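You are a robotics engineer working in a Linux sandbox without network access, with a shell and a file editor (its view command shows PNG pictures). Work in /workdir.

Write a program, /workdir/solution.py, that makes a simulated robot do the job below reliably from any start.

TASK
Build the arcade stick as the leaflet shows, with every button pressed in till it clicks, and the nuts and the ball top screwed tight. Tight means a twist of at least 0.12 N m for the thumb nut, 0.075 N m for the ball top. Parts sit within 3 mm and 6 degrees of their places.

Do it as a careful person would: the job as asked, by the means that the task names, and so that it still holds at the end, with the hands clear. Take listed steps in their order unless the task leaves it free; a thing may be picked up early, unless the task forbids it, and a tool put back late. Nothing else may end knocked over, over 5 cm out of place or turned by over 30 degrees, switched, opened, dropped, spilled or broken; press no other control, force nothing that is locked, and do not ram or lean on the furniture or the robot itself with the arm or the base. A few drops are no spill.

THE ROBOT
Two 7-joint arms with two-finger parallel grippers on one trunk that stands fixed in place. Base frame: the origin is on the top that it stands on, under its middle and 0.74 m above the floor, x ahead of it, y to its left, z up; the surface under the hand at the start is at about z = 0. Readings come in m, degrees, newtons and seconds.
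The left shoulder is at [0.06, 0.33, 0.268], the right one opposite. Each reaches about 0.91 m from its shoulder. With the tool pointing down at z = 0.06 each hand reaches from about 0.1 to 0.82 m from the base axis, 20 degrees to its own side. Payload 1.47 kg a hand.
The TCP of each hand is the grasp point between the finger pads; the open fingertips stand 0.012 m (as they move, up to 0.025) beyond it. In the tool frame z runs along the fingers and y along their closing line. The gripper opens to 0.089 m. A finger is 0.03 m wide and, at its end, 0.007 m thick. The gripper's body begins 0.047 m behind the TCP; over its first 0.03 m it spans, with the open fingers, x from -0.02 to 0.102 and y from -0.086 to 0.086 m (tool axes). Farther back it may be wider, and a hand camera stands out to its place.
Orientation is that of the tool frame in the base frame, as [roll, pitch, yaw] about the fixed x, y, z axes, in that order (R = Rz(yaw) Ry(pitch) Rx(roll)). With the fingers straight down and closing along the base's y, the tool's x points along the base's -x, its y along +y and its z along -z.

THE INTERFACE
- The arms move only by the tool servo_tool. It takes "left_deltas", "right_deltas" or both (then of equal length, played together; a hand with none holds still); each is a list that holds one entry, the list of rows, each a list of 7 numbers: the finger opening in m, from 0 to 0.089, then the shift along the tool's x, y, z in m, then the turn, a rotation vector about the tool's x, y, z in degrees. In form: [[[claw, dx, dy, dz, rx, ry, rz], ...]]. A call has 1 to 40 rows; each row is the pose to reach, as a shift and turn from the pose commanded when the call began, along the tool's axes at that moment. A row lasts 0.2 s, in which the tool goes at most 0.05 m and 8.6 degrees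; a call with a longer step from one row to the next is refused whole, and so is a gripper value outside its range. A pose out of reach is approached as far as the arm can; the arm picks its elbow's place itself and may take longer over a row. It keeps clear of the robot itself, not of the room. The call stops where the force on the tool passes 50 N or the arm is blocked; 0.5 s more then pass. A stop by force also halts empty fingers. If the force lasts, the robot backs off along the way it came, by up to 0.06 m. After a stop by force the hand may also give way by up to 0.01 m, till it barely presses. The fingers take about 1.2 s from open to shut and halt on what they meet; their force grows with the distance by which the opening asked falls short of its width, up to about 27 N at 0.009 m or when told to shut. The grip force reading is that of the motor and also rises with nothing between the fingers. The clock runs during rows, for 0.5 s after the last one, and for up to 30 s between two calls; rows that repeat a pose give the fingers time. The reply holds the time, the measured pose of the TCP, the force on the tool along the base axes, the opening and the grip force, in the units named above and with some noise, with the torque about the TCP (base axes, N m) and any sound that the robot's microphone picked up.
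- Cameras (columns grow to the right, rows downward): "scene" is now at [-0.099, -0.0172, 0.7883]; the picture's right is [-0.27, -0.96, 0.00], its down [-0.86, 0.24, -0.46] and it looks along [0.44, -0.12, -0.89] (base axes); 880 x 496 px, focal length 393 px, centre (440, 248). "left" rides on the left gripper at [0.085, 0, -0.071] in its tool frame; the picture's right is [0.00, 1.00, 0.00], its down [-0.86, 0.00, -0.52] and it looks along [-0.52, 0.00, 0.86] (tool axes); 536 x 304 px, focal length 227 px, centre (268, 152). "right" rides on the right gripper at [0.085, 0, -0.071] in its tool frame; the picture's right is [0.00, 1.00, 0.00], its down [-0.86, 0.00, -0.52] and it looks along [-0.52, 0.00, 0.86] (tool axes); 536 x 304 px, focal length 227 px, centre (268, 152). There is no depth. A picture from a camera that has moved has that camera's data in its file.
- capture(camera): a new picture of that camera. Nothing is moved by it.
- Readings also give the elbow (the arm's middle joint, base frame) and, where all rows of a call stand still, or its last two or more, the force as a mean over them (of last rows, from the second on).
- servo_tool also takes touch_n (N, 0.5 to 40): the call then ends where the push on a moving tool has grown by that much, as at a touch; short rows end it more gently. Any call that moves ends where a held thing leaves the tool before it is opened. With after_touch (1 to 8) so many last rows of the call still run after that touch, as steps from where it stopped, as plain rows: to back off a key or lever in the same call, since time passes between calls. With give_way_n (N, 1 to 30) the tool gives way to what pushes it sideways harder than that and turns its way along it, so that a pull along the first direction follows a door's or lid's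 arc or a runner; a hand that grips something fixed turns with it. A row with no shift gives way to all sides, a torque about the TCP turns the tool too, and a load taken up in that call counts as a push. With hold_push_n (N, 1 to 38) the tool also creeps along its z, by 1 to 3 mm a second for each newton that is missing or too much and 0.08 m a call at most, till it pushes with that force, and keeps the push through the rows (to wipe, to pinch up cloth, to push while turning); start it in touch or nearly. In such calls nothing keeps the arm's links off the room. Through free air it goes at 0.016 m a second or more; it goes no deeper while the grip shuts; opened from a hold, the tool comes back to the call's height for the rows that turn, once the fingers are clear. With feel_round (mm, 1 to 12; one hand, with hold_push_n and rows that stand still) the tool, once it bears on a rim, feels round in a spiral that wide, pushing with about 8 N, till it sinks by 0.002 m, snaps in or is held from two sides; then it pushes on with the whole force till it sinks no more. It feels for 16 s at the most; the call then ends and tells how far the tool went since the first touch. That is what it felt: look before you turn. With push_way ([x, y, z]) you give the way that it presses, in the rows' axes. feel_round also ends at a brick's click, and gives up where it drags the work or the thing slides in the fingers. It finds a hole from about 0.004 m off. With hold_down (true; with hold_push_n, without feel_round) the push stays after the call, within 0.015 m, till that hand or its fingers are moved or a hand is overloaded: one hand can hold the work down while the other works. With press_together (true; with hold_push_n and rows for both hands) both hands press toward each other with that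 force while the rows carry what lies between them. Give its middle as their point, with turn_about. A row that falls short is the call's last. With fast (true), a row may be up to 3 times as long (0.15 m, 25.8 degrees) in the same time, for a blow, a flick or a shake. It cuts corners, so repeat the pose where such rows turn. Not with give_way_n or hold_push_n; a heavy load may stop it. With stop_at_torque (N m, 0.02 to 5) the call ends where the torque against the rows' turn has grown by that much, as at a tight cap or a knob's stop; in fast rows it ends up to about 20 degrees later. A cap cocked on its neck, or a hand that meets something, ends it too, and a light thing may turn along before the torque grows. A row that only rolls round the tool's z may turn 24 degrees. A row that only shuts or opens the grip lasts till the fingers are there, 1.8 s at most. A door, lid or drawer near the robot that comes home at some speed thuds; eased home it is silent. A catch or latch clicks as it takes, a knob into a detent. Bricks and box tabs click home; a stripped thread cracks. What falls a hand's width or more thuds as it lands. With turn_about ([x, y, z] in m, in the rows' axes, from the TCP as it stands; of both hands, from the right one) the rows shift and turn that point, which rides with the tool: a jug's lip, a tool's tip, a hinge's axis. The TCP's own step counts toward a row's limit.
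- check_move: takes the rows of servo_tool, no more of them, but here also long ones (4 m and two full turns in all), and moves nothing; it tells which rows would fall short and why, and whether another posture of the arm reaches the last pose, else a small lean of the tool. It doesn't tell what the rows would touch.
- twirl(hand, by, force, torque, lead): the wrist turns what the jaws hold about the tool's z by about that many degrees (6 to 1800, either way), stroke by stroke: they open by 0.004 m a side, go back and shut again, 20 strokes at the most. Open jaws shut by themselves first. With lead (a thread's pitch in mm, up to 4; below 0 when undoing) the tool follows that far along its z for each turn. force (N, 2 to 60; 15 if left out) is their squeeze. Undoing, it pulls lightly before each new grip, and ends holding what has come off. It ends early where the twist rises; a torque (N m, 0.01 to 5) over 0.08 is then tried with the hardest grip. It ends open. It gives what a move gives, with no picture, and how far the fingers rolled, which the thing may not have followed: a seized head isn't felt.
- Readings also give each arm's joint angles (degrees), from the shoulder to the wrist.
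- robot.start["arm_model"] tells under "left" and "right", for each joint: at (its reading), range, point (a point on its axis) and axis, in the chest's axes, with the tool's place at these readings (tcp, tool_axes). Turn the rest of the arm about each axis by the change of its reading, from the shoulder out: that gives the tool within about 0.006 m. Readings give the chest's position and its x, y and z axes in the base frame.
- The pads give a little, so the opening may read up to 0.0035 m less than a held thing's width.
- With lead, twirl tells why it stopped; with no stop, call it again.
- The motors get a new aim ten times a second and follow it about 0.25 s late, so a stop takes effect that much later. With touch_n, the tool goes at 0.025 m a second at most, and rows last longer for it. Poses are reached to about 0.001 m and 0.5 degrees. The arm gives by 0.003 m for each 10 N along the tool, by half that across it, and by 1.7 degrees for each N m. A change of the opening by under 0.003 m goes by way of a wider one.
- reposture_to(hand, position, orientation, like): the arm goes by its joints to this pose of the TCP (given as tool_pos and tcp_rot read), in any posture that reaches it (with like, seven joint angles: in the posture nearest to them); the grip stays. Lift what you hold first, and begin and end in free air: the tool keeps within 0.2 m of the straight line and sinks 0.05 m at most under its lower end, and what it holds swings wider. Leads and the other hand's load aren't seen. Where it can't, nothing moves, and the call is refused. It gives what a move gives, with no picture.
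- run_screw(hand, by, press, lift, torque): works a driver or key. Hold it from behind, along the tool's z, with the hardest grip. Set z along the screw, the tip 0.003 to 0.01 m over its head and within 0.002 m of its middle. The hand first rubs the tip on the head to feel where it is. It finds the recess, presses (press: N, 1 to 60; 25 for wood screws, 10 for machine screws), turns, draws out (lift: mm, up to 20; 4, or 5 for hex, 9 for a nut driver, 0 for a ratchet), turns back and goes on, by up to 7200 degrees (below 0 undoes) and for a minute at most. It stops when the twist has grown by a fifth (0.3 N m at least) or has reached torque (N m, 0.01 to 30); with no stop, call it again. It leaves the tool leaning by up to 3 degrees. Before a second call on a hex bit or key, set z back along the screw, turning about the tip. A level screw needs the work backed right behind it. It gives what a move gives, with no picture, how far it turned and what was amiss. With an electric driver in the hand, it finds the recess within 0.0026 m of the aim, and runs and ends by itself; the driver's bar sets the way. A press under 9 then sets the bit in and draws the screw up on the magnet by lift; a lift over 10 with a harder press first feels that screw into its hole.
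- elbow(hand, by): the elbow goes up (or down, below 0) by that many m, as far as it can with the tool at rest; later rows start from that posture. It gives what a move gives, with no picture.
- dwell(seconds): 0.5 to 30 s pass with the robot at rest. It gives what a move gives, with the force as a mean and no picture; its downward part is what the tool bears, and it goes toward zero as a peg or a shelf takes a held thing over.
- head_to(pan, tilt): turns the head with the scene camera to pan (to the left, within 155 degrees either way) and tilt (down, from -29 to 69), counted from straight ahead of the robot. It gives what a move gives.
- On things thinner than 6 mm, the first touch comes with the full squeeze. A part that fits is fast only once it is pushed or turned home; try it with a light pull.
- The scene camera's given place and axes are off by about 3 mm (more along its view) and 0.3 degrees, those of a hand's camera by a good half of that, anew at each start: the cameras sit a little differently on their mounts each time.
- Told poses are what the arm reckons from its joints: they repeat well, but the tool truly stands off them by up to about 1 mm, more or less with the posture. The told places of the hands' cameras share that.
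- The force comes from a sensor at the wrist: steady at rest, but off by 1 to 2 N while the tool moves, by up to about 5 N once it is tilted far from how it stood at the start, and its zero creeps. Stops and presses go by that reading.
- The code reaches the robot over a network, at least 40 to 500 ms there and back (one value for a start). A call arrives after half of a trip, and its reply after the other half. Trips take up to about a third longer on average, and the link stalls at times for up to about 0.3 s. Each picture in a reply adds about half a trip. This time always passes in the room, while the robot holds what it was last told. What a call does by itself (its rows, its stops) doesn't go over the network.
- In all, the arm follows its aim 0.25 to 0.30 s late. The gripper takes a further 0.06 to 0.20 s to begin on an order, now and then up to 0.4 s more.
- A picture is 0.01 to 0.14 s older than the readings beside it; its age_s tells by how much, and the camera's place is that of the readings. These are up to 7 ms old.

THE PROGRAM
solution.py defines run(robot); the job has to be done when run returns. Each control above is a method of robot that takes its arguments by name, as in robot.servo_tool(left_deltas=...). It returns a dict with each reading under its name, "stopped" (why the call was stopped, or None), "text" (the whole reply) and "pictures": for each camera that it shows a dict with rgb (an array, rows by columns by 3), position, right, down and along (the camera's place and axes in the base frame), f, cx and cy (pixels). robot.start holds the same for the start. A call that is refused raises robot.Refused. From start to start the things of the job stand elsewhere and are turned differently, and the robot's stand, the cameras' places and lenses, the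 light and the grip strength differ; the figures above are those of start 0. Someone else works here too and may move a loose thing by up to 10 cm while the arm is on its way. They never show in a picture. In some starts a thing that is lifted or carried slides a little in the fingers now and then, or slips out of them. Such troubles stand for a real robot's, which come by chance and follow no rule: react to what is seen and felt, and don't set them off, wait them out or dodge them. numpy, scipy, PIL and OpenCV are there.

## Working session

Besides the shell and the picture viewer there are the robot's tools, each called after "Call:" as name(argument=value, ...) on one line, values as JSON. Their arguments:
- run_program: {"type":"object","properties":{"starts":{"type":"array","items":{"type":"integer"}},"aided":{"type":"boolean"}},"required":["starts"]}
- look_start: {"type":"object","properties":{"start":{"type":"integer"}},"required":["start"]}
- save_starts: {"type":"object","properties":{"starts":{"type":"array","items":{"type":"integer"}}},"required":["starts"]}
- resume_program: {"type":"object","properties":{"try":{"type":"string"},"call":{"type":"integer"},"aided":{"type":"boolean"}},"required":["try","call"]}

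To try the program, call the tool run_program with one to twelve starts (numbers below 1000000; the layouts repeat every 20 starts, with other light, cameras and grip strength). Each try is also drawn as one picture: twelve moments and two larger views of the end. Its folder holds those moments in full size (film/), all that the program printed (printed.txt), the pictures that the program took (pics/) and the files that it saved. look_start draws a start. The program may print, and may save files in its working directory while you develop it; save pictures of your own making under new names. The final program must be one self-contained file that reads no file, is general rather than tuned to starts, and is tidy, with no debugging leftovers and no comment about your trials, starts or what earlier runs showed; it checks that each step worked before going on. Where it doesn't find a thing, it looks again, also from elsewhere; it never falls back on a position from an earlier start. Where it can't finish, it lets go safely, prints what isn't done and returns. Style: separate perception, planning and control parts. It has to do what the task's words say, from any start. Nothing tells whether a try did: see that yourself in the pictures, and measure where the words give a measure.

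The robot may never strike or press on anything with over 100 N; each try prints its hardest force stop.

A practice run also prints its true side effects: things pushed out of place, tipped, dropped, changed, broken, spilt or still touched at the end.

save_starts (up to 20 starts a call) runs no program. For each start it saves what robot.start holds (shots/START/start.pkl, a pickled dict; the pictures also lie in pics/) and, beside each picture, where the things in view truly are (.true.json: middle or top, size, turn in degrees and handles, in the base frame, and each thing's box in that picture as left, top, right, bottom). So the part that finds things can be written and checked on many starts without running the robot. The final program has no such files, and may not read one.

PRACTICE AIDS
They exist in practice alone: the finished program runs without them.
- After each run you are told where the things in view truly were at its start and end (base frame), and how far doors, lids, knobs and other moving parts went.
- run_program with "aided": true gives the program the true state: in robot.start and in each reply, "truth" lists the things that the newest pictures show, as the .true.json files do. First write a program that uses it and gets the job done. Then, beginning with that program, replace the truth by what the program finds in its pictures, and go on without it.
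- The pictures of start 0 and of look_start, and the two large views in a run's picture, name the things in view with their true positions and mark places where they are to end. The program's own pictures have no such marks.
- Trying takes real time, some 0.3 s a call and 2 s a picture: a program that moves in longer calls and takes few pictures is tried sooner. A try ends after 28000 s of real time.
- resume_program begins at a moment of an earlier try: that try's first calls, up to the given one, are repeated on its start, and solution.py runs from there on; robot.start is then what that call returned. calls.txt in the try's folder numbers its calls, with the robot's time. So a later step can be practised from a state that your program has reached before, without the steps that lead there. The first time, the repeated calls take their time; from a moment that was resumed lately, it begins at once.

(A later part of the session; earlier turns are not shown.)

```bash
cd /workdir && cat src/scene.py src/planning.py
```

```text
from finders import *
# ============================================================================
# Perception: what is known of the scene
# ============================================================================

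PANEL_LEVEL = CASE.height + PANEL.height
KIT_BORDER = 0.35
ARM_FOOT = Solid(np.array([0.06, -0.33]), 0.009, 0.063)


@dataclass(eq=False)
class Part:
    """A loose part; `merit` tells how sure the find is, and `grain` is the size of a pixel in the picture that showed it."""
    kind: Kind
    pose: Pose
    merit: float
    grain: float

    def solid(self):
        return solid_of(self.kind, self.pose)


def solid_of(kind, pose):
    return Solid(pose.p, pose.p[2] + kind.height, kind.radius, kind.half, pose.yaw)


def solids_of(kind, pose):
    if kind in BUTTONS:
        return [Solid(pose.p, pose.p[2] + 0.024, kind.radius), Solid(pose.p, pose.p[2] + kind.height, kind.radius - 0.004)]
    return [solid_of(kind, pose)] + [Solid(pose.p, pose.p[2] + 0.083, 0.005)] * (kind is LEVER)


class Scene:
    """The room, the case with what is mounted in it (kind and pose in the case's frame), and the loose parts."""

    def __init__(self, room):
        self.room = room
        self.case = None
        self.mounted = []
        self.loose = []
        self.stands = []

    def missing(self, kind):
        return kind.count - sum(other is kind for other, _ in self.mounted)

    @property
    def closed(self):
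        return not self.missing(PANEL)

    def solids(self, without=None):
        """Everything on the table that the hand has to keep clear of."""
        if self.case is None:
            return [Solid(np.zeros(2), 0.09, half=(1, 1))]
        solids = [Solid(np.array([0, self.case.p[1] + KIT_BORDER + 0.52]), 0.065, half=(1, 0.5)), ARM_FOOT, *self.stands]
        if not self.closed:
            for u, v, half in ((106, 0, (4, 75)), (-106, 0, (4, 75)), (0, 71, (110, 4)), (0, -71, (110, 4))):
                solids.append(Solid(self.case((u * MM, v * MM, 0)), CASE.height, 0, np.array(half) * MM, self.case.yaw))
        solids += [Solid(self.case(np.r_[stud * MM, 0]), 0.063, 0.003) for stud in STUDS]
        placed = [(kind, self.case @ seat) for kind, seat in self.mounted]
        for kind, pose in placed + [(part.kind, part.pose) for part in self.loose if part is not without]:
            solids += solids_of(kind, pose)
        return solids

    def likely(self, points):
        """How likely a loose part stands at these places: not at all in fixed things, less so among the neighbouring kit."""
        ground = points * (1, 1, 0)
        free = (self.room.distance(ground) > 0.003) & (norm(ground - (0.015, 0, 0)) > 0.075)
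        for solid in [solid_of(CASE, self.case), ARM_FOOT] + [part.solid() for part in self.loose if part.kind is PANEL]:
            free &= solid.plan_distance(points) > 0.003
        return free * np.where(self.foreign(points), 0.6, 1.0)

    def foreign(self, points):
        return points[..., 1] > self.case.p[1] + KIT_BORDER

    def in_plain_view(self, picture, part):
        corners = part.pose(np.vstack(part.kind.shape.pieces)[::5])
        ray = np.linspace(part.pose.raised(0.7 * part.kind.height).p, picture.eye, 40)
        blockers = self.solids(without=part) + [solid_of(CASE, self.case)]
        return picture.sees(corners).mean() > 0.85 and all(solid.distance(ray).min() > 0.002 for solid in blockers)

    def update(self, picture, held=None):
        """Brings the loose parts up to date with what the picture shows."""
        if held is not PANEL:
            self._update_panel(picture)
        picture = picture.without([self.case(PANEL_PRINT[0] + CASE.height * UP)])
        found = [Part(kind, fit.pose, merit(kind, fit) * fit.seen ** 0.3 - 0.3 * self.foreign(fit.pose.p), picture.pixel_size(fit.pose.p))
                 for kind, fit in find_parts(picture, [kind for kind in LOOSE_KINDS if self.missing(kind)], self.likely)]
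        for part in [part for part in self.loose if part.kind is not PANEL]:
            rivals = [new for new in found if overlap(new.kind, new.pose, part.kind, part.pose)]
            grain = picture.pixel_size(part.pose.p)
            if rivals:
                moved = rivals[0].kind is part.kind and norm(rivals[0].pose.p - part.pose.p) > 0.008 and rivals[0].merit > 0.85
                keep = self._worth(part) > max(map(self._worth, rivals)) and not (moved and grain < 1.5 * part.grain)
                found = [new for new in found if not (keep and new in rivals)]
            else:
                doubted = grain < 0.75 * part.grain or colour_share(picture, part.kind.shape, part.pose, part.kind.colours) < 0.04
                keep = not (doubted and self.in_plain_view(picture, part))
            if not keep:
                self.loose.remove(part)
        self.loose += found
        for kind in LOOSE_KINDS:
            spare = self.of_kind(kind)[self.missing(kind) - (held is kind):]
            self.loose = [part for part in self.loose if part not in spare or part.merit > 0.8]

    def confirm(self, picture, part):
        """Takes in a close picture of a part; returns the part as it shows there, or None if it has gone."""
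        kind = part.kind
        self.update(picture)
        there = [other for other in self.loose if overlap(other.kind, other.pose, kind, part.pose)]
        same = [other for other in there if other.kind is kind and norm(other.pose.p - part.pose.p) < 0.012]
        if there and not same:
            return None
        fit = refine([picture], kind.shape, (same or [part])[0].pose, SLIDE_AND_TURN if kind.symmetry else SLIDE, (5, 2.5, 1.5, 1.5))
        self.loose = [other for other in self.loose if other not in same]
        if merit(kind, fit) < (0.5 if same else 0.8):
            return None
        self.loose.append(Part(kind, fit.pose, merit(kind, fit), picture.pixel_size(fit.pose.p)))
        return self.loose[-1]

    def complete(self):
        """Whether every part that is still to be mounted has been found."""
        return all(len(self.of_kind(kind)) >= self.missing(kind) for kind in LOOSE_KINDS)

    @staticmethod
    def _worth(part):
        return part.merit - 0.3 * np.log2(part.grain)

    def _update_panel(self, picture):
        for part in self.candidates(PANEL):
            fit = refine([picture], PANEL.shape, part.pose, SLIDE_AND_TURN, (4, 2.5, 1.5))
            if fit.seen > 0.45 and fit.quality < 0.3:
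                self.loose.remove(part)
            elif fit.seen > 0.45:
                part.pose = fit.pose
        if not self.closed and not self.candidates(PANEL):
            self.add_panel(find_panel([picture]))

    def add_panel(self, fit):
        if fit is not None:
            self.loose = [part for part in self.loose if part.kind is not PANEL] + [Part(PANEL, fit.pose, fit.quality, 0.001)]

    def take(self, part):
        """Notes that a part has been lifted; its stand stays."""
        self.loose = [other for other in self.loose if other is not part]
        if part.kind in STAND_HEIGHT and part.pose.p[2] > 0.005:
            self.stands.append(solid_of(part.kind, part.pose))

    def of_kind(self, kind):
        return sorted((part for part in self.loose if part.kind is kind), key=lambda part: -part.merit)

    def candidates(self, kind):
        """The loose parts that may be of this kind, the likeliest first; from afar, the ball looks like an orange button."""
        alike = [part for part in self.loose if {part.kind, kind} == {ORANGE, BALL} and part.grain > 0.001]
        return self.of_kind(kind) + sorted(alike, key=lambda part: part.merit)

    def track_case(self, picture):
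        """Fits the case, or the panel on it, to the picture; returns whether that worked."""
        hidden = [piece for kind, seat in self.mounted if kind is not PANEL for piece in self.showing(kind, seat)]
        picture = picture.without(hidden)
        shape = PANEL.shape.placed(Pose(CASE.height * UP)) if self.closed else CASE.shape
        fit = refine([picture], shape, self.case, SLIDE_AND_TURN, (3.5, 2.5, 1.5, 1.5), count=400, trust=6)
        log('   case', fit.pose.p[:2] / MM, round(fit.pose.yaw, 2), round(fit.quality, 2), round(fit.seen, 2))  # DEV
        if fit.quality < 0.35 or fit.seen < 0.12:
            return False
        self.case = fit.pose
        return True

    def refind_case(self, picture):
        """Looks for the case anywhere in the picture; returns whether it is there."""
        fit = find_panel([picture], CASE.height) if self.closed else find_case([picture])
        if fit is not None:
            self.case = upright(fit.pose.p * (1, 1, 0), fit.pose.yaw)
        return fit is not None

    def locate(self, picture, kind, seat):
        """Where the picture shows a part of this kind, if that is about at `seat`; else None."""
        if kind is PANEL:
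            fit = refine([picture], PANEL.shape, self.case @ seat, SLIDE_AND_TURN, (4, 2.5, 1.5), count=400)
            log('   sits panel', (fit.pose.p - (self.case @ seat).p) / MM, round(fit.quality, 2), round(fit.seen, 2))  # DEV
            return fit.pose if fit.quality > 0.5 and norm(fit.pose.p - (self.case @ seat).p) < 0.0025 else None
        shape = Shape(self.showing(kind, seat), kind.shape.contrast)
        picture = picture.without([piece for other in self.mounted if other[0] is SLEEVE and kind is WASHER for piece in self.showing(*other)])
        fit = refine([picture], shape, Pose(), SLIDE, (4, 2.5, 1.5))
        coloured = colour_share(picture, shape, fit.pose, kind.colours)
        log('   sits', kind.name, fit.pose.p[:2] / MM, round(fit.quality, 2), round(fit.seen, 2), 'colour', round(coloured, 2))  # DEV
        if fit.quality > 0.4 and norm(fit.pose.p) < 0.0028 and (kind not in (TEAL, ORANGE) or coloured > 0.3):
            return fit.pose @ self.case @ seat
        return None

    def showing(self, kind, seat):
        """The pieces of a mounted part that are not under the panel."""
        floor = PANEL_LEVEL if self.closed else 0.0
        pieces = [piece for piece in kind.shape.placed(self.case @ seat).pieces if piece[:, 2].max() > floor]
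        return [np.maximum(piece, (-np.inf, -np.inf, floor)) for piece in pieces]
from scene import *
# ============================================================================
# Planning: postures and routes
# ============================================================================

@dataclass
class Site:
    """A planned visit: the posture at the hover point and the tool poses there and at the work."""
    q: np.ndarray
    hover: Pose
    work: Pose
    cost: float


class Planner:
    """Chooses postures and joint-space routes for one arm that keep clear of the room, the things and the robot."""

    LINK_MARGIN = (0.014, 0.045)
    PALM_MARGIN = (0.004, 0.025)
    FINGER_MARGIN = (0.0005, 0.008)
    TRAVEL_MARGIN = (0.012, 0.03)
    SELF_MARGIN = (0.006, 0.035)
    FINGER_LEEWAY = 0.005
    LINK_FLOOR = 0.09
    STRAIGHT_WRIST = 15.0
    CLUTTER_HEIGHT = 0.03
    LIMIT_MARGIN = np.array([8, 8, 8, 3, 8, 8, 10])

    def __init__(self, kin, scene, rest_of_robot):
        self.kin = kin
        self.scene = scene
        self.rest_of_robot = rest_of_robot
        self.shunned = []
        self.random = np.random.default_rng(0)

    def slack(self, q, width, solids, load=None, travelling=False):
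        """Clearance of postures `q`: below 0 is too close, 1 or more is ample."""
        fingers = finger_spheres(width)
        hand = np.vstack([PALM_SPHERES, fingers] + ([] if load is None else [load]))
        centres, radii = self.kin.spheres(q, hand)
        n_links, n_palm = len(self.kin.link_of), len(PALM_SPHERES)
        link_of = np.r_[self.kin.link_of, np.full(len(hand), 6)]
        margin = np.array([self.LINK_MARGIN] * n_links + [self.PALM_MARGIN] * n_palm
                          + [self.FINGER_MARGIN] * (len(hand) - n_palm))
        margin[link_of == 5] = (0.01, 0.03)
        if travelling:
            margin = np.maximum(margin, self.TRAVEL_MARGIN)
        gap = self.scene.room.distance(centres)
        floor = np.select([link_of == 0, link_of < 6], [-1.0, self.LINK_FLOOR], self.CLUTTER_HEIGHT if travelling else -0.01)
        floor[n_links:n_links + n_palm] = self.CLUTTER_HEIGHT if travelling else 0.01
        gap = np.minimum(gap, centres[..., 2] - floor)
        hand_centres = centres[..., n_links:, :]
        low, high = hand_centres.reshape(-1, 3).min(0), hand_centres.reshape(-1, 3).max(0)
        for solid in solids:
            reach = norm(np.array(solid.half)) + solid.radius + 0.06
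            if solid.top > low[2] - 0.06 and norm(solid.centre[:2] - np.clip(solid.centre[:2], low[:2], high[:2])) < reach:
                gap[..., n_links:] = np.minimum(gap[..., n_links:], solid.distance(hand_centres))
        slack = ((gap - radii - margin[:, 0]) / (margin[:, 1] - margin[:, 0]))[..., link_of > 0].min(-1)

        others = self.rest_of_robot
        gaps = [self._gap(centres[..., link_of > 0, :], radii[link_of > 0], others[:, :3], others[:, 3]) - 0.006]
        slim = radii - (0 if travelling else self.FINGER_LEEWAY) * (np.arange(len(radii)) >= n_links + n_palm)
        for near, far in ((link_of <= 1, link_of >= 4), (link_of == 2, link_of >= 5), (link_of == 3, link_of == 6)):
            gaps.append(self._gap(centres[..., near, :], radii[near], centres[..., far, :], slim[far]))
        own = (np.min(gaps, 0) - self.SELF_MARGIN[0]) / (self.SELF_MARGIN[1] - self.SELF_MARGIN[0])
        return np.minimum(slack, own)

    @staticmethod
    def _gap(a, ra, b, rb):
        a, b = a.astype(np.float32), b.astype(np.float32)
        square = np.sum(a * a, -1)[..., None] + np.sum(b * b, -1)[..., None, :] - 2 * a @ np.swapaxes(b, -1, -2)
        return (np.sqrt(np.maximum(square, 0)) - (ra[:, None] + rb).astype(np.float32)).min((-1, -2))

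    def strain(self, q):
        """Penalty for postures near the joint limits or a singularity, with the wrist bent back or the elbow swung out."""
        near_limit = np.maximum(1 - self.kin.limit_gap(q) / (3 * self.LIMIT_MARGIN), 0) ** 2
        J = self.kin.jacobian(q) * np.array([1, 1, 1, 0.25, 0.25, 0.25])[:, None]
        weakest = np.sqrt(np.maximum(np.linalg.eigvalsh(J @ np.swapaxes(J, -1, -2))[..., 0], 0))
        axes, origins = self.kin.frames(q)
        swing, behind = axes[3][..., 2, 1], np.maximum(-0.15 - origins[3][..., 0], 0)
        bent_back = q[..., 5] < self.STRAIGHT_WRIST
        return (4 * near_limit.sum(-1) + 8 * np.maximum(1 - weakest / 0.07, 0) ** 2 + 3 * swing ** 2 + 25 * behind + 4 * bent_back
                + np.maximum(np.abs(q[..., 1]) - 60, 0) / 5)

    def sites(self, options, now, width, solids, rise, load=None, spin=0.0):
        """Yields ways to work at one of `options` (pose, extra cost), coming straight down from `rise` above it; good ones first.

        With `spin`, the tool must also be free to roll that many degrees to either side.
        """
        batches = [self.kin.postures(pose) for pose, _ in options]
        q = np.concatenate(batches)
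        which = np.concatenate([np.full(len(b), k) for k, b in enumerate(batches)])
        fits = (self.kin.limit_gap(q) > self.LIMIT_MARGIN + spin * np.eye(7)[6]).all(1)
        q, which = q[fits], which[fits]
        if not len(q):
            return
        cost = self.strain(q) + np.array([extra for _, extra in options])[which]
        for posture in self.shunned:
            cost += 20 * (np.abs(q - posture).max(1) < 30)
        if now is not None:
            cost += np.abs(q - now)[:, :6].max(1) / 50 + np.abs(q - now)[:, 6] / 150
        slack = np.concatenate([self.slack(chunk, width, solids) for chunk in np.array_split(q, len(q) // 300 + 1)])
        order = np.argsort(np.where(slack > 0, cost + self._crowding(slack), np.inf))[:(slack > 0).sum()]
        for first in range(0, min(len(order), 900), 60):
            batch = order[first:first + 60]
            hovers, extra = self._approaches(q[batch], width, solids, rise, load, spin)
            for k in np.argsort(cost[batch] + extra)[:min(np.isfinite(extra).sum(), 4)]:
                work = options[which[batch[k]]][0]
                yield Site(hovers[k], work.raised(rise), work, float(cost[batch[k]] + extra[k]))

    def can_sink(self, q, shift, width, solids):
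        """Whether the tool can go on from posture `q` by `shift`, sideways first and then straight down."""
        above = self.kin.follow(q, shift * (1, 1, 0), steps=1)[-1]
        return self.slack(self.kin.follow(above, shift * UP, steps=5), width, solids).min() > -0.15

    def _approaches(self, q, width, solids, rise, load, spin):
        """The hover postures that lead down to `q`, and their extra costs; infinite where the way isn't free."""
        path = self.kin.follow(q, rise * UP, steps=5)
        rolls = [self.kin.follow(q, np.zeros(3), way * spin * UP, steps=int(spin / 20) + 1) for way in (1, -1) if spin]
        checked = np.concatenate([path, *rolls])
        slack = np.minimum(self.slack(checked, width, solids).min(0), self.slack(path[-1], width, solids, load, True) + 0.01)
        ends = self.kin.frames(path[[0, -1]])[1][6]
        fits = (self.kin.limit_gap(checked) > self.LIMIT_MARGIN / 2).all((0, 2)) & (norm(ends[1] - ends[0] - rise * UP) < 0.004)
        return path[-1], np.where(fits & (slack > 0), self._crowding(slack) + self.strain(path[-1]) / 2, np.inf)

    @staticmethod
    def _crowding(slack):
        return 8 * np.maximum(1 - slack, 0) ** 2

    def route(self, start, goal, width, solids, load=None):
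        """Postures to pass through on the way from `start` to `goal`, or None."""
        def slack(q):
            return self.slack(q, width, solids, load, travelling=True)

        ends = np.array([start, goal])
        allowed = np.minimum(slack(ends) - 0.05, 0)

        def clear(a, b):
            line = np.linspace(a, b, int(np.abs(b - a).max() / 2.5) + 2)
            near_end = np.abs(line[:, None] - ends).max(-1) < 25
            need = np.where(near_end, allowed, 0).min(1)
            coarse = slice(len(line) // 8, None, len(line) // 4 + 1)
            return bool((slack(line[coarse]) >= need[coarse]).all() and (slack(line) >= need).all())

        if clear(start, goal):
            return self._split([start, goal])
        lifted = [self.kin.follow(ends, h * UP)[-1] for h in (0.06, 0.14)]
        middle = [(pair[0] + pair[1]) / 2 for pair in lifted]
        for spread in (12, 30, 60):
            blend = self.random.random((150, 1))
            vias = lifted[0][0] * blend + lifted[0][1] * (1 - blend) + self.random.normal(0, spread, (150, 7))
            vias = np.vstack(middle + lifted + [vias])
            vias = vias[(self.kin.limit_gap(vias) > self.LIMIT_MARGIN / 2).all(1)]
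            vias = vias[slack(vias) > 0.3]
            length = norm(vias - start) + norm(vias - goal) + 150 * (1 + self.kin.frames(vias)[0][6][:, 2, 2])
            vias = vias[np.argsort(length)[:30]]
            from_start, to_goal = [], []
            for via in vias:
                first, second = clear(start, via), clear(via, goal)
                if first and second:
                    return self._split([start, via, goal])
                from_start += [via] * first
                to_goal += [via] * second
            for a, b in sorted(itertools.product(from_start, to_goal), key=lambda ab: norm(ab[0] - ab[1]))[:40]:
                if clear(a, b):
                    return self._split([start, a, b, goal])
        return None

    def _split(self, postures):
        """Cuts the legs that the robot would refuse: where the tool strays, and long ones with the wrist bent back."""
        result = []
        for a, b in zip(postures, postures[1:]):
            track = self.kin.frames(np.linspace(a, b, 15))[1][6]
            strays = norm(track - np.linspace(track[0], track[-1], 15)).max() > 0.14
            sinks = track[:, 2].min() < min(track[0, 2], track[-1, 2]) - 0.03
            awkward = min(a[5], b[5]) < self.STRAIGHT_WRIST and np.abs(b - a)[:6].max() > 40
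            result += self._split([a, (a + b) / 2, b]) if strays or sinks or awkward else [b]
        return result
```

```bash
cd /workdir && cat src/grasps.py src/control.py src/job.py
```

```text
from planning import *
# ============================================================================
# Planning: grasps, seats and views
# ============================================================================

@dataclass
class Handling:
    """How a kind is held and put in. Heights of the part's foot are over the table.

    width: what the grip reads on it; contact: height of the grip over its foot; depth: how far the fingertips reach below that;
    meets: foot height where it first can bear on something; enters: foot height to lower it to; seat: foot height when done.
    """
    width: float
    contact: float
    depth: float
    meets: float
    enters: float
    seat: float
    play: float = 0.014


HANDLING = {
    LEVER: Handling(0.052, 0.032, 0.007, 0.022, 0.008, 0.008),
    BOARD: Handling(0.040, 0.006, 0.004, 0.022, 0.013, 0.013),
    PANEL: Handling(0.0595, 0.003, 0.005, 0.063, 0.048, 0.048, play=0.0085),
    NUT: Handling(0.0195, 0.0105, 0.0065, 0.063, 0.056, 0.051),
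    TEAL: Handling(0.0328, 0.022, 0.006, 0.051, 0.044, 0.030),
    ORANGE: Handling(0.0328, 0.022, 0.006, 0.051, 0.044, 0.030),
    WHITE: Handling(0.0268, 0.022, 0.006, 0.051, 0.044, 0.030),
    SLEEVE: Handling(0.0136, 0.030, 0.008, 0.091, 0.042, 0.042),
    WASHER: Handling(0.0375, 0.0012, 0.0032, 0.091, 0.0545, 0.051),
    BALL: Handling(0.0347, 0.0148, 0.0098, 0.091, 0.085, 0.082)}


def seat_at(kind, spot):
    """Where a part belongs, in the case's frame; `spot` is in mm."""
    return Pose([*np.array(spot) * MM, HANDLING[kind].seat])


def entry_to(kind, seat):
    """Where the fingers leave a part, before it is pressed or screwed home."""
    return seat.raised(HANDLING[kind].enters - HANDLING[kind].seat)


def pinch(kind, pose, heading, pitch):
    """The tool pose that grips an upright part from outside."""
    handling, R = HANDLING[kind], tool_down(heading, pitch)
    sideways = np.sign(pitch) * 0.007
    depth = min(handling.depth, 0.005) if pitch else handling.depth
    tool = Pose(pose.raised(handling.contact).p - R @ (sideways, 0, fingertip(handling.width) - depth), R)
    lowest = tool((np.sign(pitch) * FINGER_HALF_WIDTH, 0, fingertip(handling.width)))[2]
    return tool.raised(max(0.0015 - lowest, 0))


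def panel_pinch(pose, flipped, pitch):
    """The tool pose that dips a corner of each finger into a hole of the panel, to pinch the web between them."""
    back, front = WHITE_HOLES[0], ORANGE_HOLES[0]
    across = unit(back - front)
    middle = (back - 12.3 * across + front + 15.3 * across) / 2 * MM
    R = tool_down(bearing(across) - 90 + 180 * flipped, pitch if flipped else -pitch)
    dip = min(HANDLING[PANEL].depth, pose.p[2] + PANEL.height - 0.0003)
    corner = (FINGER_HALF_WIDTH if flipped else -FINGER_HALF_WIDTH, 0, fingertip(0.061))
    return pose @ Pose(np.r_[middle, PANEL.height - dip] - R @ corner, R)


def grasps(kind, pose, leaning=False):
    """Tool poses that take the part, with their costs. A part taken `leaning` has to be set down and taken anew."""
    if kind is PANEL:
        return [(panel_pinch(pose, flipped, pitch), abs(pitch - 42) / 4 + flipped) for flipped in (0, 1) for pitch in (42, 36, 48)]
    headings = pose.yaw + np.arange(0, 360, {LEVER: 90, BOARD: 180}.get(kind, 15))
    pitches = (-58, -48, -35, -20, 20, 35, 48) if leaning else (0,)
    return [(pinch(kind, pose, heading, pitch), abs(pitch) / 15 + (pitch < 0)) for heading in headings for pitch in pitches]


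def placings(kind, target, in_hand, step=15):
    """Tool poses that bring the held part to `target`."""
    return [target @ Pose(R=rot_z(turn)) @ in_hand.inverse() for turn in np.arange(0, 360, kind.symmetry or step)]


def with_view_of(scene, tools):
    """Costs for tool poses over the case: the camera sees the open case best from its rim, the panel from its middle."""
    off_middle = [norm((tool(CAMERA_IN_TOOL.p) - scene.case.p)[:2]) for tool in tools]
    return [(tool, 15 * off if scene.closed else 50 * max(0.095 - off, 0)) for tool, off in zip(tools, off_middle)]


def room_at(scene, points):
    """How far these places on the table are from the nearest thing."""
    solids = scene.solids() + [solid_of(CASE, scene.case)]
    return np.min([scene.room.distance(points * (1, 1, 0))] + [solid.plan_distance(points) for solid in solids], 0)


def free_spots(scene, kind, near):
    """Poses on the table where a part can be stood and taken from straight above, with their costs."""
    points = table_grid(0.0)[::6, ::6].reshape(-1, 3)
    points = points[(points[:, 0] > 0.13) & (points[:, 0] < 0.47) & (points[:, 1] > scene.room.wall_y + 0.15)]
    points = points[norm(points[:, :2] - ARM_FOOT.centre) > 0.2]
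    cost = 150 * np.maximum(kind.reach + 0.04 - room_at(scene, points), 0) + 3 * norm((points - near)[:, :2])
    spots = []
    for k in np.argsort(cost):
        if len(spots) < 3 and all(norm(points[k] - spot.p) > 0.06 for spot, _ in spots):
            spots += [(upright(points[k]), cost[k])]
    turns = np.arange(0, kind.symmetry, 45) if kind.symmetry else [0]
    return [(upright(spot.p, turn), cost) for spot, cost in spots for turn in turns]


def load_spheres(kind, in_hand):
    """Spheres (tool frame) round a held part."""
    if kind is PANEL:
        spheres = [(x, y, 0.0015, 0.018) for x in np.linspace(-0.1, 0.1, 7) for y in np.linspace(-0.065, 0.065, 5)]
    else:
        spheres = [(0, 0, kind.height / 2, max(kind.reach, kind.height / 2))]
    spheres = np.array(spheres)
    return np.c_[in_hand(spheres[:, :3]), spheres[:, 3]]


def views(target, distance):
    """Tool poses from which the camera looks at `target`; the straighter down, the less they cost."""
    options = []
    for heading, pitch in itertools.product(range(0, 360, 30), (-46, -31, -15, 0)):
        R = tool_down(heading, pitch)
        camera = Pose(R=R) @ CAMERA_IN_TOOL
        cost = abs(pitch + 31) / 10 + 3 * abs(np.sin(np.radians(heading)))
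        options.append((Pose(target - distance * camera.R[:, 2] - camera.p, R), cost))
    return options
from grasps import *
# ============================================================================
# Control: the arms
# ============================================================================

class Arm:
    """One arm's moves. It keeps track of the commanded pose, which the rows are relative to."""

    def __init__(self, link, side):
        self.link = link
        self.side = side
        self.kin = Kinematics(link.robot.start['arm_model'][side], np.array(link.reply['chest position']))
        self.aim = self.pose
        self.opening = FULL_OPEN

    def reading(self, name):
        return np.array(self.link.reply[f'{self.side}_{name}'])

    @property
    def pose(self):
        return Pose(self.reading('tool_pos'), Rotation.from_euler('xyz', self.reading('tcp_rot'), degrees=True).as_matrix())

    @property
    def q(self):
        return self.reading('joint angles')

    @property
    def width(self):
        return float(self.reading('width'))

    @property
    def force(self):
        return self.reading('force')

    def spheres(self):
        centres, radii = self.kin.spheres(self.q, np.vstack([PALM_SPHERES, finger_spheres(self.width)]))
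        return np.c_[centres, radii]

    def aim_for(self, pose):
        """The pose to command so that the tool comes to stand at `pose`, given how far it stands off its aim now."""
        return pose.shifted(self.aim.p - self.pose.p)

    def call(self, name, **arguments):
        """Runs a control that leaves the tool wherever it ends."""
        reply = self.link.call(name, hand=self.side, **arguments)
        self.aim = self.pose
        return reply

    def play(self, poses, opening=None, **options):
        """Sends the tool through `poses`, one row each; returns why it stopped early, or None."""
        opening = self.opening if opening is None else float(np.clip(opening, 0, FULL_OPEN))
        back = self.aim.inverse()
        rows = [[opening, *map(float, back(p.p)), *map(float, turn_of(back.R @ p.R))] for p in poses]
        reply = self.link.call('servo_tool', **{f'{self.side}_deltas': [rows]}, **options)
        self.opening = opening
        yields = 'hold_push_n' in options or 'give_way_n' in options
        self.aim = self.pose if reply['stopped'] or yields else poses[-1]
        return reply['stopped']

    def line(self, start, goal, step):
        turn = turn_of(goal.R @ start.R.T)
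        count = int(max(1, np.ceil(norm(goal.p - start.p) / step), np.ceil(norm(turn) / 8)))
        return [Pose(start.p + (goal.p - start.p) * t, rot_vec(turn * t) @ start.R) for t in np.arange(1, count + 1) / count]

    def move(self, *goals, opening=None, step=0.04, rest=0, **options):
        """Straight moves through `goals`, followed by `rest` rows at rest."""
        poses = [self.aim]
        for goal in goals:
            poses += self.line(poses[-1], goal, step)
        return self.play(poses[1:] + poses[-1:] * rest, opening, **options)

    def shift(self, by, **options):
        return self.move(self.aim.shifted(np.asarray(by, float)), **options)

    def roll(self, degrees, lead=0.0, start=None):
        """Poses that turn the tool about its z and advance it by `lead` per turn; the first rows give the fingers time."""
        angles = np.r_[np.sign(degrees) * np.array([0.5, 1]), np.linspace(0, degrees, int(abs(degrees) / 23.5) + 2)[1:]]
        return [(start or self.aim) @ Pose((0, 0, lead * angle / 360), rot_z(angle)) for angle in angles]

    def grip(self, opening):
        return self.play([self.aim], opening)

    def reposture(self, q, pose=None):
        pose = self.kin.tool(q) if pose is None else pose
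        reply = self.call('reposture_to', position=pose.p.tolist(), like=q.tolist(),
                          orientation=Rotation.from_matrix(pose.R).as_euler('xyz', degrees=True).tolist())
        if not reply['stopped']:
            self.aim = pose
        return reply['stopped']


class Link:
    """The line to the robot; it remembers the newest readings."""

    def __init__(self, robot):
        self.robot = robot
        self.reply = robot.start
        self.clicks = 0

    def call(self, name, **arguments):
        self.reply = {**self.reply, **getattr(self.robot, name)(**arguments)}
        heard = [line for line in self.reply['text'].splitlines() if line.startswith('heard')]
        self.clicks += any('snap' in line or 'click' in line for line in heard)
        self.calls = getattr(self, 'calls', 0) + 1  # DEV
        extra = [l for l in self.reply['text'].split('\n') if not l.startswith(('left_', 'right_', 'chest', 'head', 'time', 'left j', 'right j', 'taken'))]  # DEV
        extra = [l.split('; the commanded')[0].replace('(right hand): the force on the tool changed by as much as was asked', 'touch') for l in extra]  # DEV
        if name != 'capture' and any(extra): log('     #', self.calls, name, self.reply['time'], extra, np.array(self.reply['right_force']))  # DEV
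        return self.reply
STOP_AT_TROUBLE = False  # DEV
def truth(worker, kind, pose):  # DEV
    things = [t for t in worker.link.reply.get('truth') or [] if t['name'].endswith(kind.name)]  # DEV
    if not things: return ''  # DEV
    t = min(things, key=lambda t: norm(np.array(t['centre'][:2]) - pose.p[:2]))  # DEV
    return f"TRUE {(np.array(t['centre']) * 1000).round().astype(int).tolist()} yaw {t.get('yaw')} tilt {t.get('tilt')} z {t.get('foot_top_z')}"  # DEV
def dump(worker, shot):  # DEV
    import pickle  # DEV
    state = dict(reply={k: v for k, v in worker.link.reply.items() if k not in ('pictures', 'text')}, correction=worker.correction, rest=worker.planner.rest_of_robot, spheres=worker.arm.spheres()[:len(worker.arm.kin.link_of)],  # DEV
                 case=worker.scene.case and (worker.scene.case.p, worker.scene.case.R), room=(worker.scene.room.wall_y, worker.scene.room.leaflets), load=worker.load and (worker.load.kind.name, worker.load.in_hand.p, worker.load.in_hand.R),  # DEV
                 mounted=[(k.name, s.p) for k, s in worker.scene.mounted], loose=[(p.kind.name, p.pose.p, p.pose.R, p.merit, p.grain) for p in worker.scene.loose], stands=[vars(s) for s in worker.scene.stands])  # DEV
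    with open('states.pkl', 'ab') as out: pickle.dump((worker.link.calls, state), out)  # DEV
from skills import *
# ============================================================================
# Control: the job
# ============================================================================

STEPS = ([(LEVER, LEVER_AT), (BOARD, BOARD_AT), (PANEL, (0, 0))] + [(NUT, stud) for stud in STUDS]
         + [(kind, hole) for kind, holes in ((TEAL, TEAL_HOLES), (ORANGE, ORANGE_HOLES), (WHITE, WHITE_HOLES)) for hole in holes]
         + [(SLEEVE, LEVER_AT), (WASHER, LEVER_AT), (BALL, LEVER_AT)])


class Job:
    """Surveys the table and mounts the parts in the leaflet's order."""

    IDLE_POSTURE = np.array([-25.0, -30, 0, 125, 0, 85, 0])
    ATTEMPTS = 4

    def __init__(self, robot):
        self.link = Link(robot)
        self.arm, self.idle_arm = Arm(self.link, 'right'), Arm(self.link, 'left')
        spheres = self.arm.spheres()
        nearest_wall = min((spheres[:, 1] - spheres[:, 3]).min() - 0.005, self.arm.kin.shoulder[1] - 0.15)
        self.scene = Scene(Room(nearest_wall, [(-1.0, 1.0, 0.48)]))
        self.worker = None
        self.tried = None

    def run(self):
        try:
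            self.park_idle_arm()
            self.persist(self.survey)
            for kind, spot in STEPS:
                log('STEP', kind.name, spot, self.link.calls, self.link.reply['time'])  # DEV
                self.persist(self.mount, kind, seat_at(kind, spot))
            print('The arcade stick is built.')
        except (Trouble, self.link.robot.Refused) as trouble:
            left = ', '.join(kind.name for kind, _ in STEPS[len(self.scene.mounted):])
            print(f'Stopped because {trouble}. Not done: {left}.')
        self.withdraw()

    def persist(self, step, *arguments):
        """Runs a step; where it goes wrong, lifts the hand clear and runs it again."""
        for attempt in range(self.ATTEMPTS):
            try:
                if attempt:
                    self.worker.rise_to(0.17)
                return step(*arguments)
            except (Trouble, self.link.robot.Refused) as trouble:
                log('TROUBLE', trouble, self.link.calls)  # DEV
                print('trouble:', trouble, self.link.calls)  # DEV
                if 'slipped' in str(trouble): self.debug_drop()  # DEV
                if attempt == self.ATTEMPTS - 1:
                    raise

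    def debug_drop(self):  # DEV
        where = self.arm.pose.p * (1, 1, 0)  # DEV
        log('DROP at', self.arm.pose.p / MM)  # DEV
        self.worker.rise_to(0.17)  # DEV
        self.scene.update(self.worker.picture_from(where, 0.3))  # DEV
        log([(t['name'], t['centre'], t['tilt']) for t in self.link.reply.get('truth') or []])  # DEV

    # ---- finding things ----

    def park_idle_arm(self):
        planner = Planner(self.idle_arm.kin, self.scene, np.vstack([HEAD_POLE, self.arm.spheres()]))
        for q in planner.route(self.idle_arm.q, self.IDLE_POSTURE, FULL_OPEN, self.scene.solids()) or [self.IDLE_POSTURE]:
            self.idle_arm.reposture(q)
        self.worker = Worker(self.link, self.scene, self.arm, self.idle_arm)

    def survey(self):
        """Finds the wall, the leaflets and the case, sets the camera by the panel, and maps the parts."""
        self.arm.grip(Worker.SHUT)
        pictures = self.find_room()
        closer = list(self.sweep())
        pictures += closer
        self.scene.room.leaflets = find_leaflets(pictures, 0.45) or self.scene.room.leaflets
        case, panel = find_case(pictures), find_panel(pictures)
        if case is None or panel is None:
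            raise Trouble('the case and the panel were not both found')
        self.scene.case, self.scene.loose = case.pose, []
        self.scene.add_panel(panel)
        self.worker.calibrate(self.scene.loose[0])
        for picture in pictures:
            picture.correct(self.worker.correction)
        self.scene.case = refine(pictures, CASE.shape, case.pose, SLIDE_AND_TURN).pose
        self.scene.room.wall_y = find_wall(closer, self.scene.room.wall_y + 0.025) or self.scene.room.wall_y
        for picture in pictures:
            self.scene.update(picture, PANEL)
        if not self.scene.complete():
            self.arm.grip(Worker.SHUT)
            for picture in self.sweep(0.05):
                self.scene.update(picture)
                if self.scene.complete():
                    break
        log('room', self.scene.room.wall_y, np.array(self.scene.room.leaflets).tolist(), 'case', self.scene.case.p / MM, self.scene.case.yaw)  # DEV
        for kind in LOOSE_KINDS: log('  ', kind.name, kind.count, [(*(p.pose.p[:2] / MM).round().astype(int).tolist(), round(p.merit, 2)) for p in self.scene.loose if p.kind is kind])  # DEV

    def find_room(self):
        pictures, beyond = [], self.arm.kin.shoulder[1] - 0.09
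        for y, distance in ((-0.3, 0.45), (-0.5, 0.5)):
            pictures.append(self.worker.picture_from((0.33, y, 0), distance))
            wall = find_wall(pictures, beyond)
            if wall is not None:
                break
        self.scene.room = Room(-0.85 if wall is None else wall + 0.005, find_leaflets(pictures, 0.45) or self.scene.room.leaflets)
        return pictures

    def sweep(self, shift=0.0):
        """Yields pictures that cover the table from the wall to the far side of the kit."""
        rows = self.scene.room.wall_y + np.array([0.61, 0.375, 0.14]) + shift
        for x, y in [(0.4 - shift, y) for y in rows] + [(0.14 + shift, y) for y in rows[::-1]]:
            plan = self.worker.plan(views(np.array([x, y, 0]), 0.29), self.arm.width, 0.0)
            if plan is not None:
                self.worker.travel(*plan)
                yield self.worker.picture()

    # ---- mounting ----

    def go_for(self, kind):
        """Hovers over a part of this kind; where none is known or in reach, looks the table over from several places."""
        sweeps = itertools.chain(self.sweep(0.05), self.sweep())
        out_of_reach = []
        while True:
            for part in self.scene.candidates(kind):
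                reached = None if part in out_of_reach else self.worker.approach(part)
                if reached is not None:
                    return (part, *reached)
                out_of_reach.append(part)
            self.arm.grip(Worker.SHUT)
            picture = next(sweeps, None)
            if picture is None:
                raise Trouble(f'no {kind.name} is to be seen within reach')
            self.scene.update(picture)

    def fetch(self, kind):
        """Ends with a part of this kind held the way it is put in."""
        for _ in range(10):
            part, site, leaning = self.go_for(kind)
            if part.kind is not kind:
                self.scene.update(self.worker.picture())
            elif self.worker.take(part, site):
                if not leaning:
                    return
                self.worker.set_down()
        raise Trouble(f'the {kind.name} could not be taken')

    def mount(self, kind, seat):
        """Puts a part into its seat, unless an earlier attempt left it there, makes it fast and checks it."""
        worker, clicks, pose = self.worker, self.link.clicks, None
        if self.tried is seat and worker.load is None:
            site, stroke = worker.hover_over(kind, seat)
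            pose = self.find_in_seat(kind, seat) or self.find_in_seat(kind, entry_to(kind, seat))
        if pose is None:
            if worker.load is None:
                self.fetch(kind)
            self.tried = seat
            site, stroke = worker.insert(seat)
            pose = self.arm.pose @ worker.load.in_hand
            if kind not in THREADS:
                worker.release(0.005 if kind is BOARD else 0.007)
        if kind in THREADS:
            worker.screw(kind, pose, stroke)
        elif kind in BUTTONS:
            worker.press(pose.raised(seat.p[2] - pose.p[2]), clicks)
        worker.rise_to(site.work.p[2] + 0.04)
        if self.find_in_seat(kind, seat) is None:
            log('   DOUBT', truth(worker, kind, self.scene.case @ seat))  # DEV
            if 0:  # DEV
                raise Trouble(f'the {kind.name} is not in its seat')
        self.scene.mounted.append((kind, seat))
        worker.rise_to(site.hover.p[2])

    def find_in_seat(self, kind, seat):
        picture = self.worker.picture()
        if kind is not PANEL:
            self.scene.track_case(picture.without(self.scene.showing(kind, seat)))
        return self.scene.locate(picture, kind, seat)

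    def withdraw(self):
        """Leaves the hand empty and high above the work."""
        try:
            if self.worker.load is not None:
                self.worker.set_down()
            self.worker.rise_to(0.2)
        except (Trouble, self.link.robot.Refused) as trouble:
            print(f'The hand could not withdraw: {trouble}.')


def run(robot):
    Job(robot).run()
```

```bash
cd /workdir && cat src/skills.py
```

```text
from control import *
# ============================================================================
# Control: the skills of the working hand
# ============================================================================

class Trouble(Exception):
    """A step did not work out."""


@dataclass
class Load:
    """The part in the hand, and its pose in the tool frame."""
    kind: Kind
    in_hand: Pose


@dataclass
class Thread:
    """A screwed part's pitch (m), its squeeze (m) while it is run down, and the twist (N m) to tighten it to."""
    lead: float
    squeeze: float
    twist: float


THREADS = {NUT: Thread(0.0008, 0.0045, 0.18), BALL: Thread(0.001, 0.004, 0.13)}


class Worker:
    """The right hand with its camera: goes places, looks, takes parts and puts them in."""

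    CARRY_HEIGHT = 0.13
    PICK_RISE = 0.095
    STROKES = (280.0, 160.0)
    SHUT = 0.004

    def __init__(self, link, scene, arm, idle_arm):
        self.link = link
        self.scene = scene
        self.arm = arm
        self.idle_arm = idle_arm
        self.planner = Planner(arm.kin, scene, np.vstack([HEAD_POLE, idle_arm.spheres()]))
        self.correction = np.zeros(7)
        self.load = None

    # ---- looking ----

    def picture(self):
        self.link.call('dwell', seconds=0.5)
        shot = self.link.call('capture', camera=self.arm.side)['pictures'][self.arm.side]
        links = self.arm.spheres()[:len(self.arm.kin.link_of)]
        fingers = [self.arm.pose(piece) for piece in finger_pieces(self.arm.width)]
        log('  picture', self.link.calls, self.link.reply['time'], self.arm.pose.p / MM, self.arm.q.round())  # DEV
        dump(self, shot)  # DEV
        return Picture(shot, self.correction, np.vstack([self.planner.rest_of_robot, links]), fingers)

    def picture_from(self, target, distance):
        self.visit(views(np.asarray(target, float), distance), self.arm.width, 0.0)
        return self.picture()

    def calibrate(self, panel):
        """Finds how the camera truly sits on the hand, from pictures of the panel taken while the tool rolls."""
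        spots = [panel.pose((x, y, 0.13)) for x in (-0.03, 0.03) for y in (-0.03, 0.03)]
        self.visit([(Pose(p, tool_down(heading)), 0.0) for p in spots for heading in range(0, 360, 30)], FULL_OPEN, 0.0, spin=110)
        pictures = []
        for turn in (-110, 110, 110):
            self.arm.play(self.arm.roll(turn), FULL_OPEN)
            pictures.append(self.picture())
        self.arm.play(self.arm.roll(-110))
        fit = find_panel(pictures)
        if fit is not None:
            fit = refine(pictures, PANEL.shape, fit.pose, SLIDE_AND_TURN + CAMERA, (5, 3, 2, 1.5, 1.5), count=400)
            log('calibration', pictures[0].correction, fit.pose.p / MM, fit.pose.yaw, fit.quality, fit.seen)  # DEV
        if fit is None or fit.quality < 0.55:
            self.scene.loose.remove(panel)
            raise Trouble('the panel was not seen well enough to set the camera by')
        self.correction = pictures[0].correction
        self.scene.add_panel(fit)

    # ---- going places ----

    def plan(self, options, width, rise, spin=0.0, without=None):
        """The best site among `options` that there is a route to, and that route; or None."""
        load = self.load and load_spheres(self.load.kind, self.load.in_hand)
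        sites = self.planner.sites(options, self.arm.q, width, self.scene.solids(without), rise, load, spin)
        for site in itertools.islice(sites, 8):
            route = self.planner.route(self.arm.q, site.q, max(width, self.arm.width), self.scene.solids(), load)
            if route is not None:
                return site, route
        return None

    def travel(self, site, route):
        for q in route:
            self.go_by_joints(q, site.hover if q is route[-1] else None)
        return site

    def go_by_joints(self, q, pose=None, halvings=3):
        """One leg of a route. A leg that is refused is cut in two; from one that is blocked, the arm backs out."""
        start = self.arm.q
        try:
            stopped = self.arm.reposture(q, pose)
        except self.link.robot.Refused:
            log('   refused', self.arm.q.round(), q.round())  # DEV
            if not halvings:
                self.planner.shunned.append(q)
                raise
            self.go_by_joints((start + q) / 2, None, halvings - 1)
            return self.go_by_joints(q, pose, halvings - 1)
        if np.abs(self.arm.q - q).max() > 12 or stopped: log('   posture off', self.arm.q.round(1), q.round())  # DEV
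        self.check(None)
        if stopped:
            self.planner.shunned.append(q)
            self.arm.reposture(self.arm.q + (start - self.arm.q) * min(1.0, 15 / np.abs(start - self.arm.q).max(initial=1)))
            self.check(stopped)
        if np.abs(self.arm.q - q).max() > 30:
            self.planner.shunned.append(q)
            raise Trouble('the arm took another posture than planned')

    def visit(self, options, width, rise, spin=0.0):
        """Goes to hover over one of the tool poses in `options`."""
        plan = self.plan(options, width, rise, spin)
        if plan is None:
            raise Trouble('there is no free way to the place')
        return self.travel(*plan)

    def check(self, stopped):
        """Makes sure that a move through free air ended well and that the load is still there."""
        if self.load and abs(self.arm.width - HANDLING[self.load.kind].width) > 0.005:
            kind, self.load = self.load.kind, None
            raise Trouble(f'the {kind.name} slipped out of the fingers')
        if stopped:
            raise Trouble(f'the arm was stopped: {stopped}')

    def rise_to(self, height):
        """Lifts the tool straight up till the TCP is at `height`."""
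        if height > self.arm.aim.p[2]:
            self.check(self.arm.shift((height - self.arm.aim.p[2]) * UP, step=0.025))

    def sink(self, goal, free, touch):
        """Goes over `goal`, then down: briskly till `free` above it, and on by feel. Returns the height that is left."""
        height = self.arm.aim.p[2] - goal.p[2]
        free = min(free, height)
        self.check(self.arm.move(goal.raised(height), goal.raised(free), step=0.02))
        aim = self.arm.aim_for(goal)
        self.arm.move(aim.raised(max(free - 0.002, 0)), aim, step=0.004, touch_n=touch)
        return self.arm.pose.p[2] - goal.p[2]

    # ---- taking and setting down ----

    def approach(self, part):
        """Hovers over the part with the fingers ready; returns the site and whether the grasp leans, or None."""
        handling = HANDLING[part.kind]
        plans = []
        for leaning, play, extra in ((False, handling.play, 0), (True, handling.play, 3), (True, 0.007, 12)):
            if all(cost > extra + 2 for cost, *_ in plans) and not (leaning and part.kind is PANEL):
                plan = self.plan(grasps(part.kind, part.pose, leaning), handling.width + play, self.PICK_RISE, without=part)
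                plans += [(plan[0].cost + extra, plan, leaning, play)] if plan else []
        if not plans:
            return None
        _, plan, leaning, play = min(plans, key=lambda entry: entry[0])
        site = self.travel(*plan)
        self.arm.grip(handling.width + play)
        log(' approach', part.kind.name, part.pose.p / MM, 'leaning' * leaning, round(site.cost, 1), play)  # DEV
        return site, leaning

    def take(self, part, site):
        """Looks at the part from the site and lifts it; returns False if it isn't there as expected."""
        kind, handling, expected, opening = part.kind, HANDLING[part.kind], part.pose, self.arm.opening
        part = self.scene.confirm(self.picture(), part)
        if part is None:
            log('   not there')  # DEV
            return False
        turn = float(wrap(part.pose.yaw - expected.yaw, kind.symmetry)) if kind.symmetry else 0.0
        goal = upright(part.pose.p, turn) @ Pose(-expected.p) @ site.work
        log('   seen', part.pose.p / MM, round(turn, 1), round(part.merit, 2), truth(self, kind, part.pose))  # DEV
        if abs(turn) > 12 or not self.planner.can_sink(self.arm.q, goal.p - site.hover.p, opening, self.scene.solids(part)):
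            log('   replan')  # DEV
            return False
        if self.sink(goal, kind.height - handling.contact + handling.depth + 0.01, 5) < 0.003:
            self.arm.grip(handling.width - 0.012)
            log('   grip', self.arm.width, (self.arm.pose.p - goal.p) / MM)  # DEV
            if abs(self.arm.width - handling.width) < 0.003:
                self.load = Load(kind, self.arm.pose.inverse() @ upright(part.pose.p, expected.yaw + turn))
                self.scene.take(part)
            else:
                self.arm.grip(opening)
        else: log('   sink short', (self.arm.pose.p - goal.p) / MM)  # DEV
        self.rise_to(site.hover.p[2])
        return self.load is not None

    def release(self, play):
        kind, self.load = self.load.kind, None
        self.arm.grip(HANDLING[kind].width + play)

    def set_down(self):
        """Stands the held part on a free spot of the table."""
        kind, in_hand = self.load.kind, self.load.in_hand
        handling = HANDLING[kind]
        for _ in range(3):
            spots = free_spots(self.scene, kind, self.arm.pose.p)
            options = [(tool, cost) for spot, cost in spots for tool in placings(kind, spot, in_hand, step=30)]
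            site = self.visit(options, handling.width + handling.play, self.PICK_RISE)
            picture = self.picture()
            self.scene.update(self.past_load(picture), kind)
            spot = site.work @ in_hand
            if room_at(self.scene, spot.p) > kind.reach + 0.01:
                break
        else:
            raise Trouble('there is no free spot on the table')
        self.sink(site.work.raised(-0.002), 0.014, 3)
        spot = self.arm.pose @ in_hand
        self.release(handling.play)
        self.scene.loose.append(Part(kind, upright(spot.p * (1, 1, 0), spot.yaw), 2.0, 0.002))
        self.rise_to(site.hover.p[2])

    def past_load(self, picture):
        """The picture with the held part masked out."""
        return picture.without(self.load.kind.shape.placed(self.arm.pose @ self.load.in_hand).pieces) if self.load else picture

    # ---- putting in ----

    def sight_load(self, picture):
        """Measures how the part lies in the fingers."""
        kind, tool = self.load.kind, self.arm.pose
        fit, lean = sight_held(picture, kind, tool @ self.load.in_hand)
        log('   held', ((tool.inverse() @ fit.pose).p - self.load.in_hand.p) / MM, fit.pose.p / MM, round(fit.pose.yaw, 1), 'lean', round(lean, 1), round(fit.quality, 2), round(fit.seen, 2), truth(self, kind, fit.pose))  # DEV
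        if fit.quality > 0.3:
            self.load.in_hand = tool.inverse() @ fit.pose

    def sight_case(self, picture):
        """Brings the case's pose up to date; returns False if it had to be sought anew from above."""
        if self.scene.track_case(self.past_load(picture)):
            return True
        for x, y in ((0, 0), (0.08, 0.08), (0.08, -0.08)):
            if self.scene.refind_case(self.past_load(self.picture_from(self.scene.case.p + (x, y, 0), 0.36))):
                return False
        raise Trouble('the case is not to be seen')

    def hover_over(self, kind, seat):
        """Goes over a seat, with its part or without. Returns the site and the stroke that the tool is free to roll there."""
        handling, entry = HANDLING[kind], self.scene.case @ entry_to(kind, seat)
        tools = placings(kind, entry, self.load.in_hand) if self.load else [tool for tool, _ in grasps(kind, entry)]
        options, width = with_view_of(self.scene, tools), handling.width + (0.009 if kind in THREADS else 0.002)
        plans = [(self.plan(options, width, self.CARRY_HEIGHT - handling.enters, stroke / 2), stroke)
                 for stroke in (self.STROKES if kind in THREADS else (0.0,))]
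        plans = [(plan[0].cost - stroke / 40, plan, stroke) for plan, stroke in plans if plan]
        if not plans:
            raise Trouble(f'there is no free way to the seat of the {kind.name}')
        _, plan, stroke = min(plans, key=lambda entry: entry[0])
        log(' hover', kind.name, round(plan[0].cost, 1), stroke)  # DEV
        return self.travel(*plan), stroke

    def insert(self, seat):
        """Lowers the held part into its seat, as far as it goes in the fingers. Returns the site and the stroke."""
        kind, site = self.load.kind, None
        entry = entry_to(kind, seat)
        for _ in range(4):
            if site is None:
                if kind is PANEL:
                    self.peek_past_panel(entry)
                site, stroke = self.hover_over(kind, seat)
            picture = self.picture()
            self.sight_load(picture)
            if kind is not PANEL and not self.sight_case(picture):
                site = None
                continue
            held, target = self.arm.pose @ self.load.in_hand, self.scene.case @ entry
            turn = float(wrap(target.yaw - held.yaw, kind.symmetry)) if kind.symmetry else 0.0
            goal = upright(target.p, turn) @ Pose(-held.p) @ Pose(self.arm.pose.p, self.arm.aim.R)
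            if self.lower_in(goal, HANDLING[kind]):
                return site, stroke
            self.rise_to(site.hover.p[2])
        raise Trouble(f'the {kind.name} does not go in')

    def peek_past_panel(self, entry):
        """The held panel hides the case from above, so the case is looked at from beside it."""
        shifts = [(0, 0.11, 0), (0, -0.11, 0), (0.12, 0, 0)]
        options = [(self.scene.case @ entry.shifted(shift) @ self.load.in_hand.inverse(), 0.0) for shift in shifts]
        self.visit([(tool.raised(self.CARRY_HEIGHT - entry.p[2]), cost) for tool, cost in options], self.arm.width, 0.0)
        self.sight_case(self.picture())

    def lower_in(self, goal, handling):
        """Sinks the part to `goal`; where it catches on a rim, pushes a little harder and then feels round for the way in."""
        def left():
            self.check(None)
            return self.arm.pose.p[2] - goal.p[2]

        beyond, near_enough = 0.001, 0.0025
        self.sink(goal.raised(-beyond), handling.meets - handling.enters + beyond + 0.007, 3)
        for feel in (False, True):
            if left() > near_enough or not feel: log('   left', round(left() / MM, 1), (self.arm.pose.p - goal.p)[:2] / MM, truth(self, self.load.kind, self.arm.pose @ self.load.in_hand))  # DEV
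            if feel and left() > near_enough:
                self.arm.play([self.arm.aim] * 2, hold_push_n=8, feel_round=3, push_way=(-UP @ self.arm.aim.R).tolist())
            if left() > near_enough:
                self.arm.shift(-(left() + beyond) * UP, step=0.002, touch_n=7)
        return left() < near_enough

    def press(self, button, clicks):
        """Presses the button that rests in its hole with the shut fingers; `clicks` were heard before it was put there."""
        over = Pose(button.raised(TEAL.height + fingertip(self.SHUT)).p, self.arm.aim.R)
        self.check(self.arm.move(over.raised(0.022), step=0.02))
        self.arm.grip(self.SHUT)
        for force in (7, 14, 25):
            left = self.sink(over.raised(-0.012), 0.019, force) - 0.012
            log('   press', force, self.link.clicks - clicks, round(left / MM, 1))  # DEV
            self.check(self.arm.move(over.raised(0.007), step=0.01))
            if self.link.clicks > clicks:
                break
        if abs(left) > 0.0025:
            raise Trouble('the button did not go home')

    def screw(self, kind, pose, stroke):
        """Runs the part that stands on its thread at `pose` down stroke by stroke, and tightens it."""
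        handling, thread = HANDLING[kind], THREADS[kind]
        loose, middle = handling.width + 0.009, Pose(pinch(kind, pose, 0, 0).p, self.arm.aim.R)
        way = pose.p[2] - handling.seat
        self.load = None
        self.arm.grip(loose)
        if self.sink(middle, 0.02, 5) > 0.003:
            raise Trouble(f'the fingers do not get round the {kind.name}')

        def roll_back_to(angle):
            now = (middle.inverse() @ self.arm.aim).yaw
            self.check(self.arm.play(self.arm.roll(angle - now, start=middle @ Pose(R=rot_z(now))), loose))

        for _ in range(int(1.7 * (handling.enters - handling.seat) / thread.lead * 360 / stroke) + 3):
            roll_back_to(-stroke / 2)
            stopped = self.arm.play(self.arm.roll(stroke, thread.lead * (way > 0)), handling.width - thread.squeeze, stop_at_torque=0.07)
            if abs(self.arm.width - handling.width) > 0.003:
                raise Trouble(f'the {kind.name} is not between the fingers')
            advance = thread.lead * (way > 0) * ((middle.inverse() @ self.arm.aim).yaw + stroke / 2) / 360
            middle, way = middle.raised(-advance), way - advance
            if stopped:
                log('   strokes', _ + 1, round(way / MM, 1), truth(self, kind, self.arm.pose))  # DEV
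                roll_back_to(-stroke / 4)
                reply = self.arm.call('twirl', by=60, force=15, torque=thread.twist, lead=thread.lead / MM)
                self.arm.grip(loose)
                if 'rose to the torque' in reply['text']:
                    return
        raise Trouble(f'the {kind.name} does not get tight')
```

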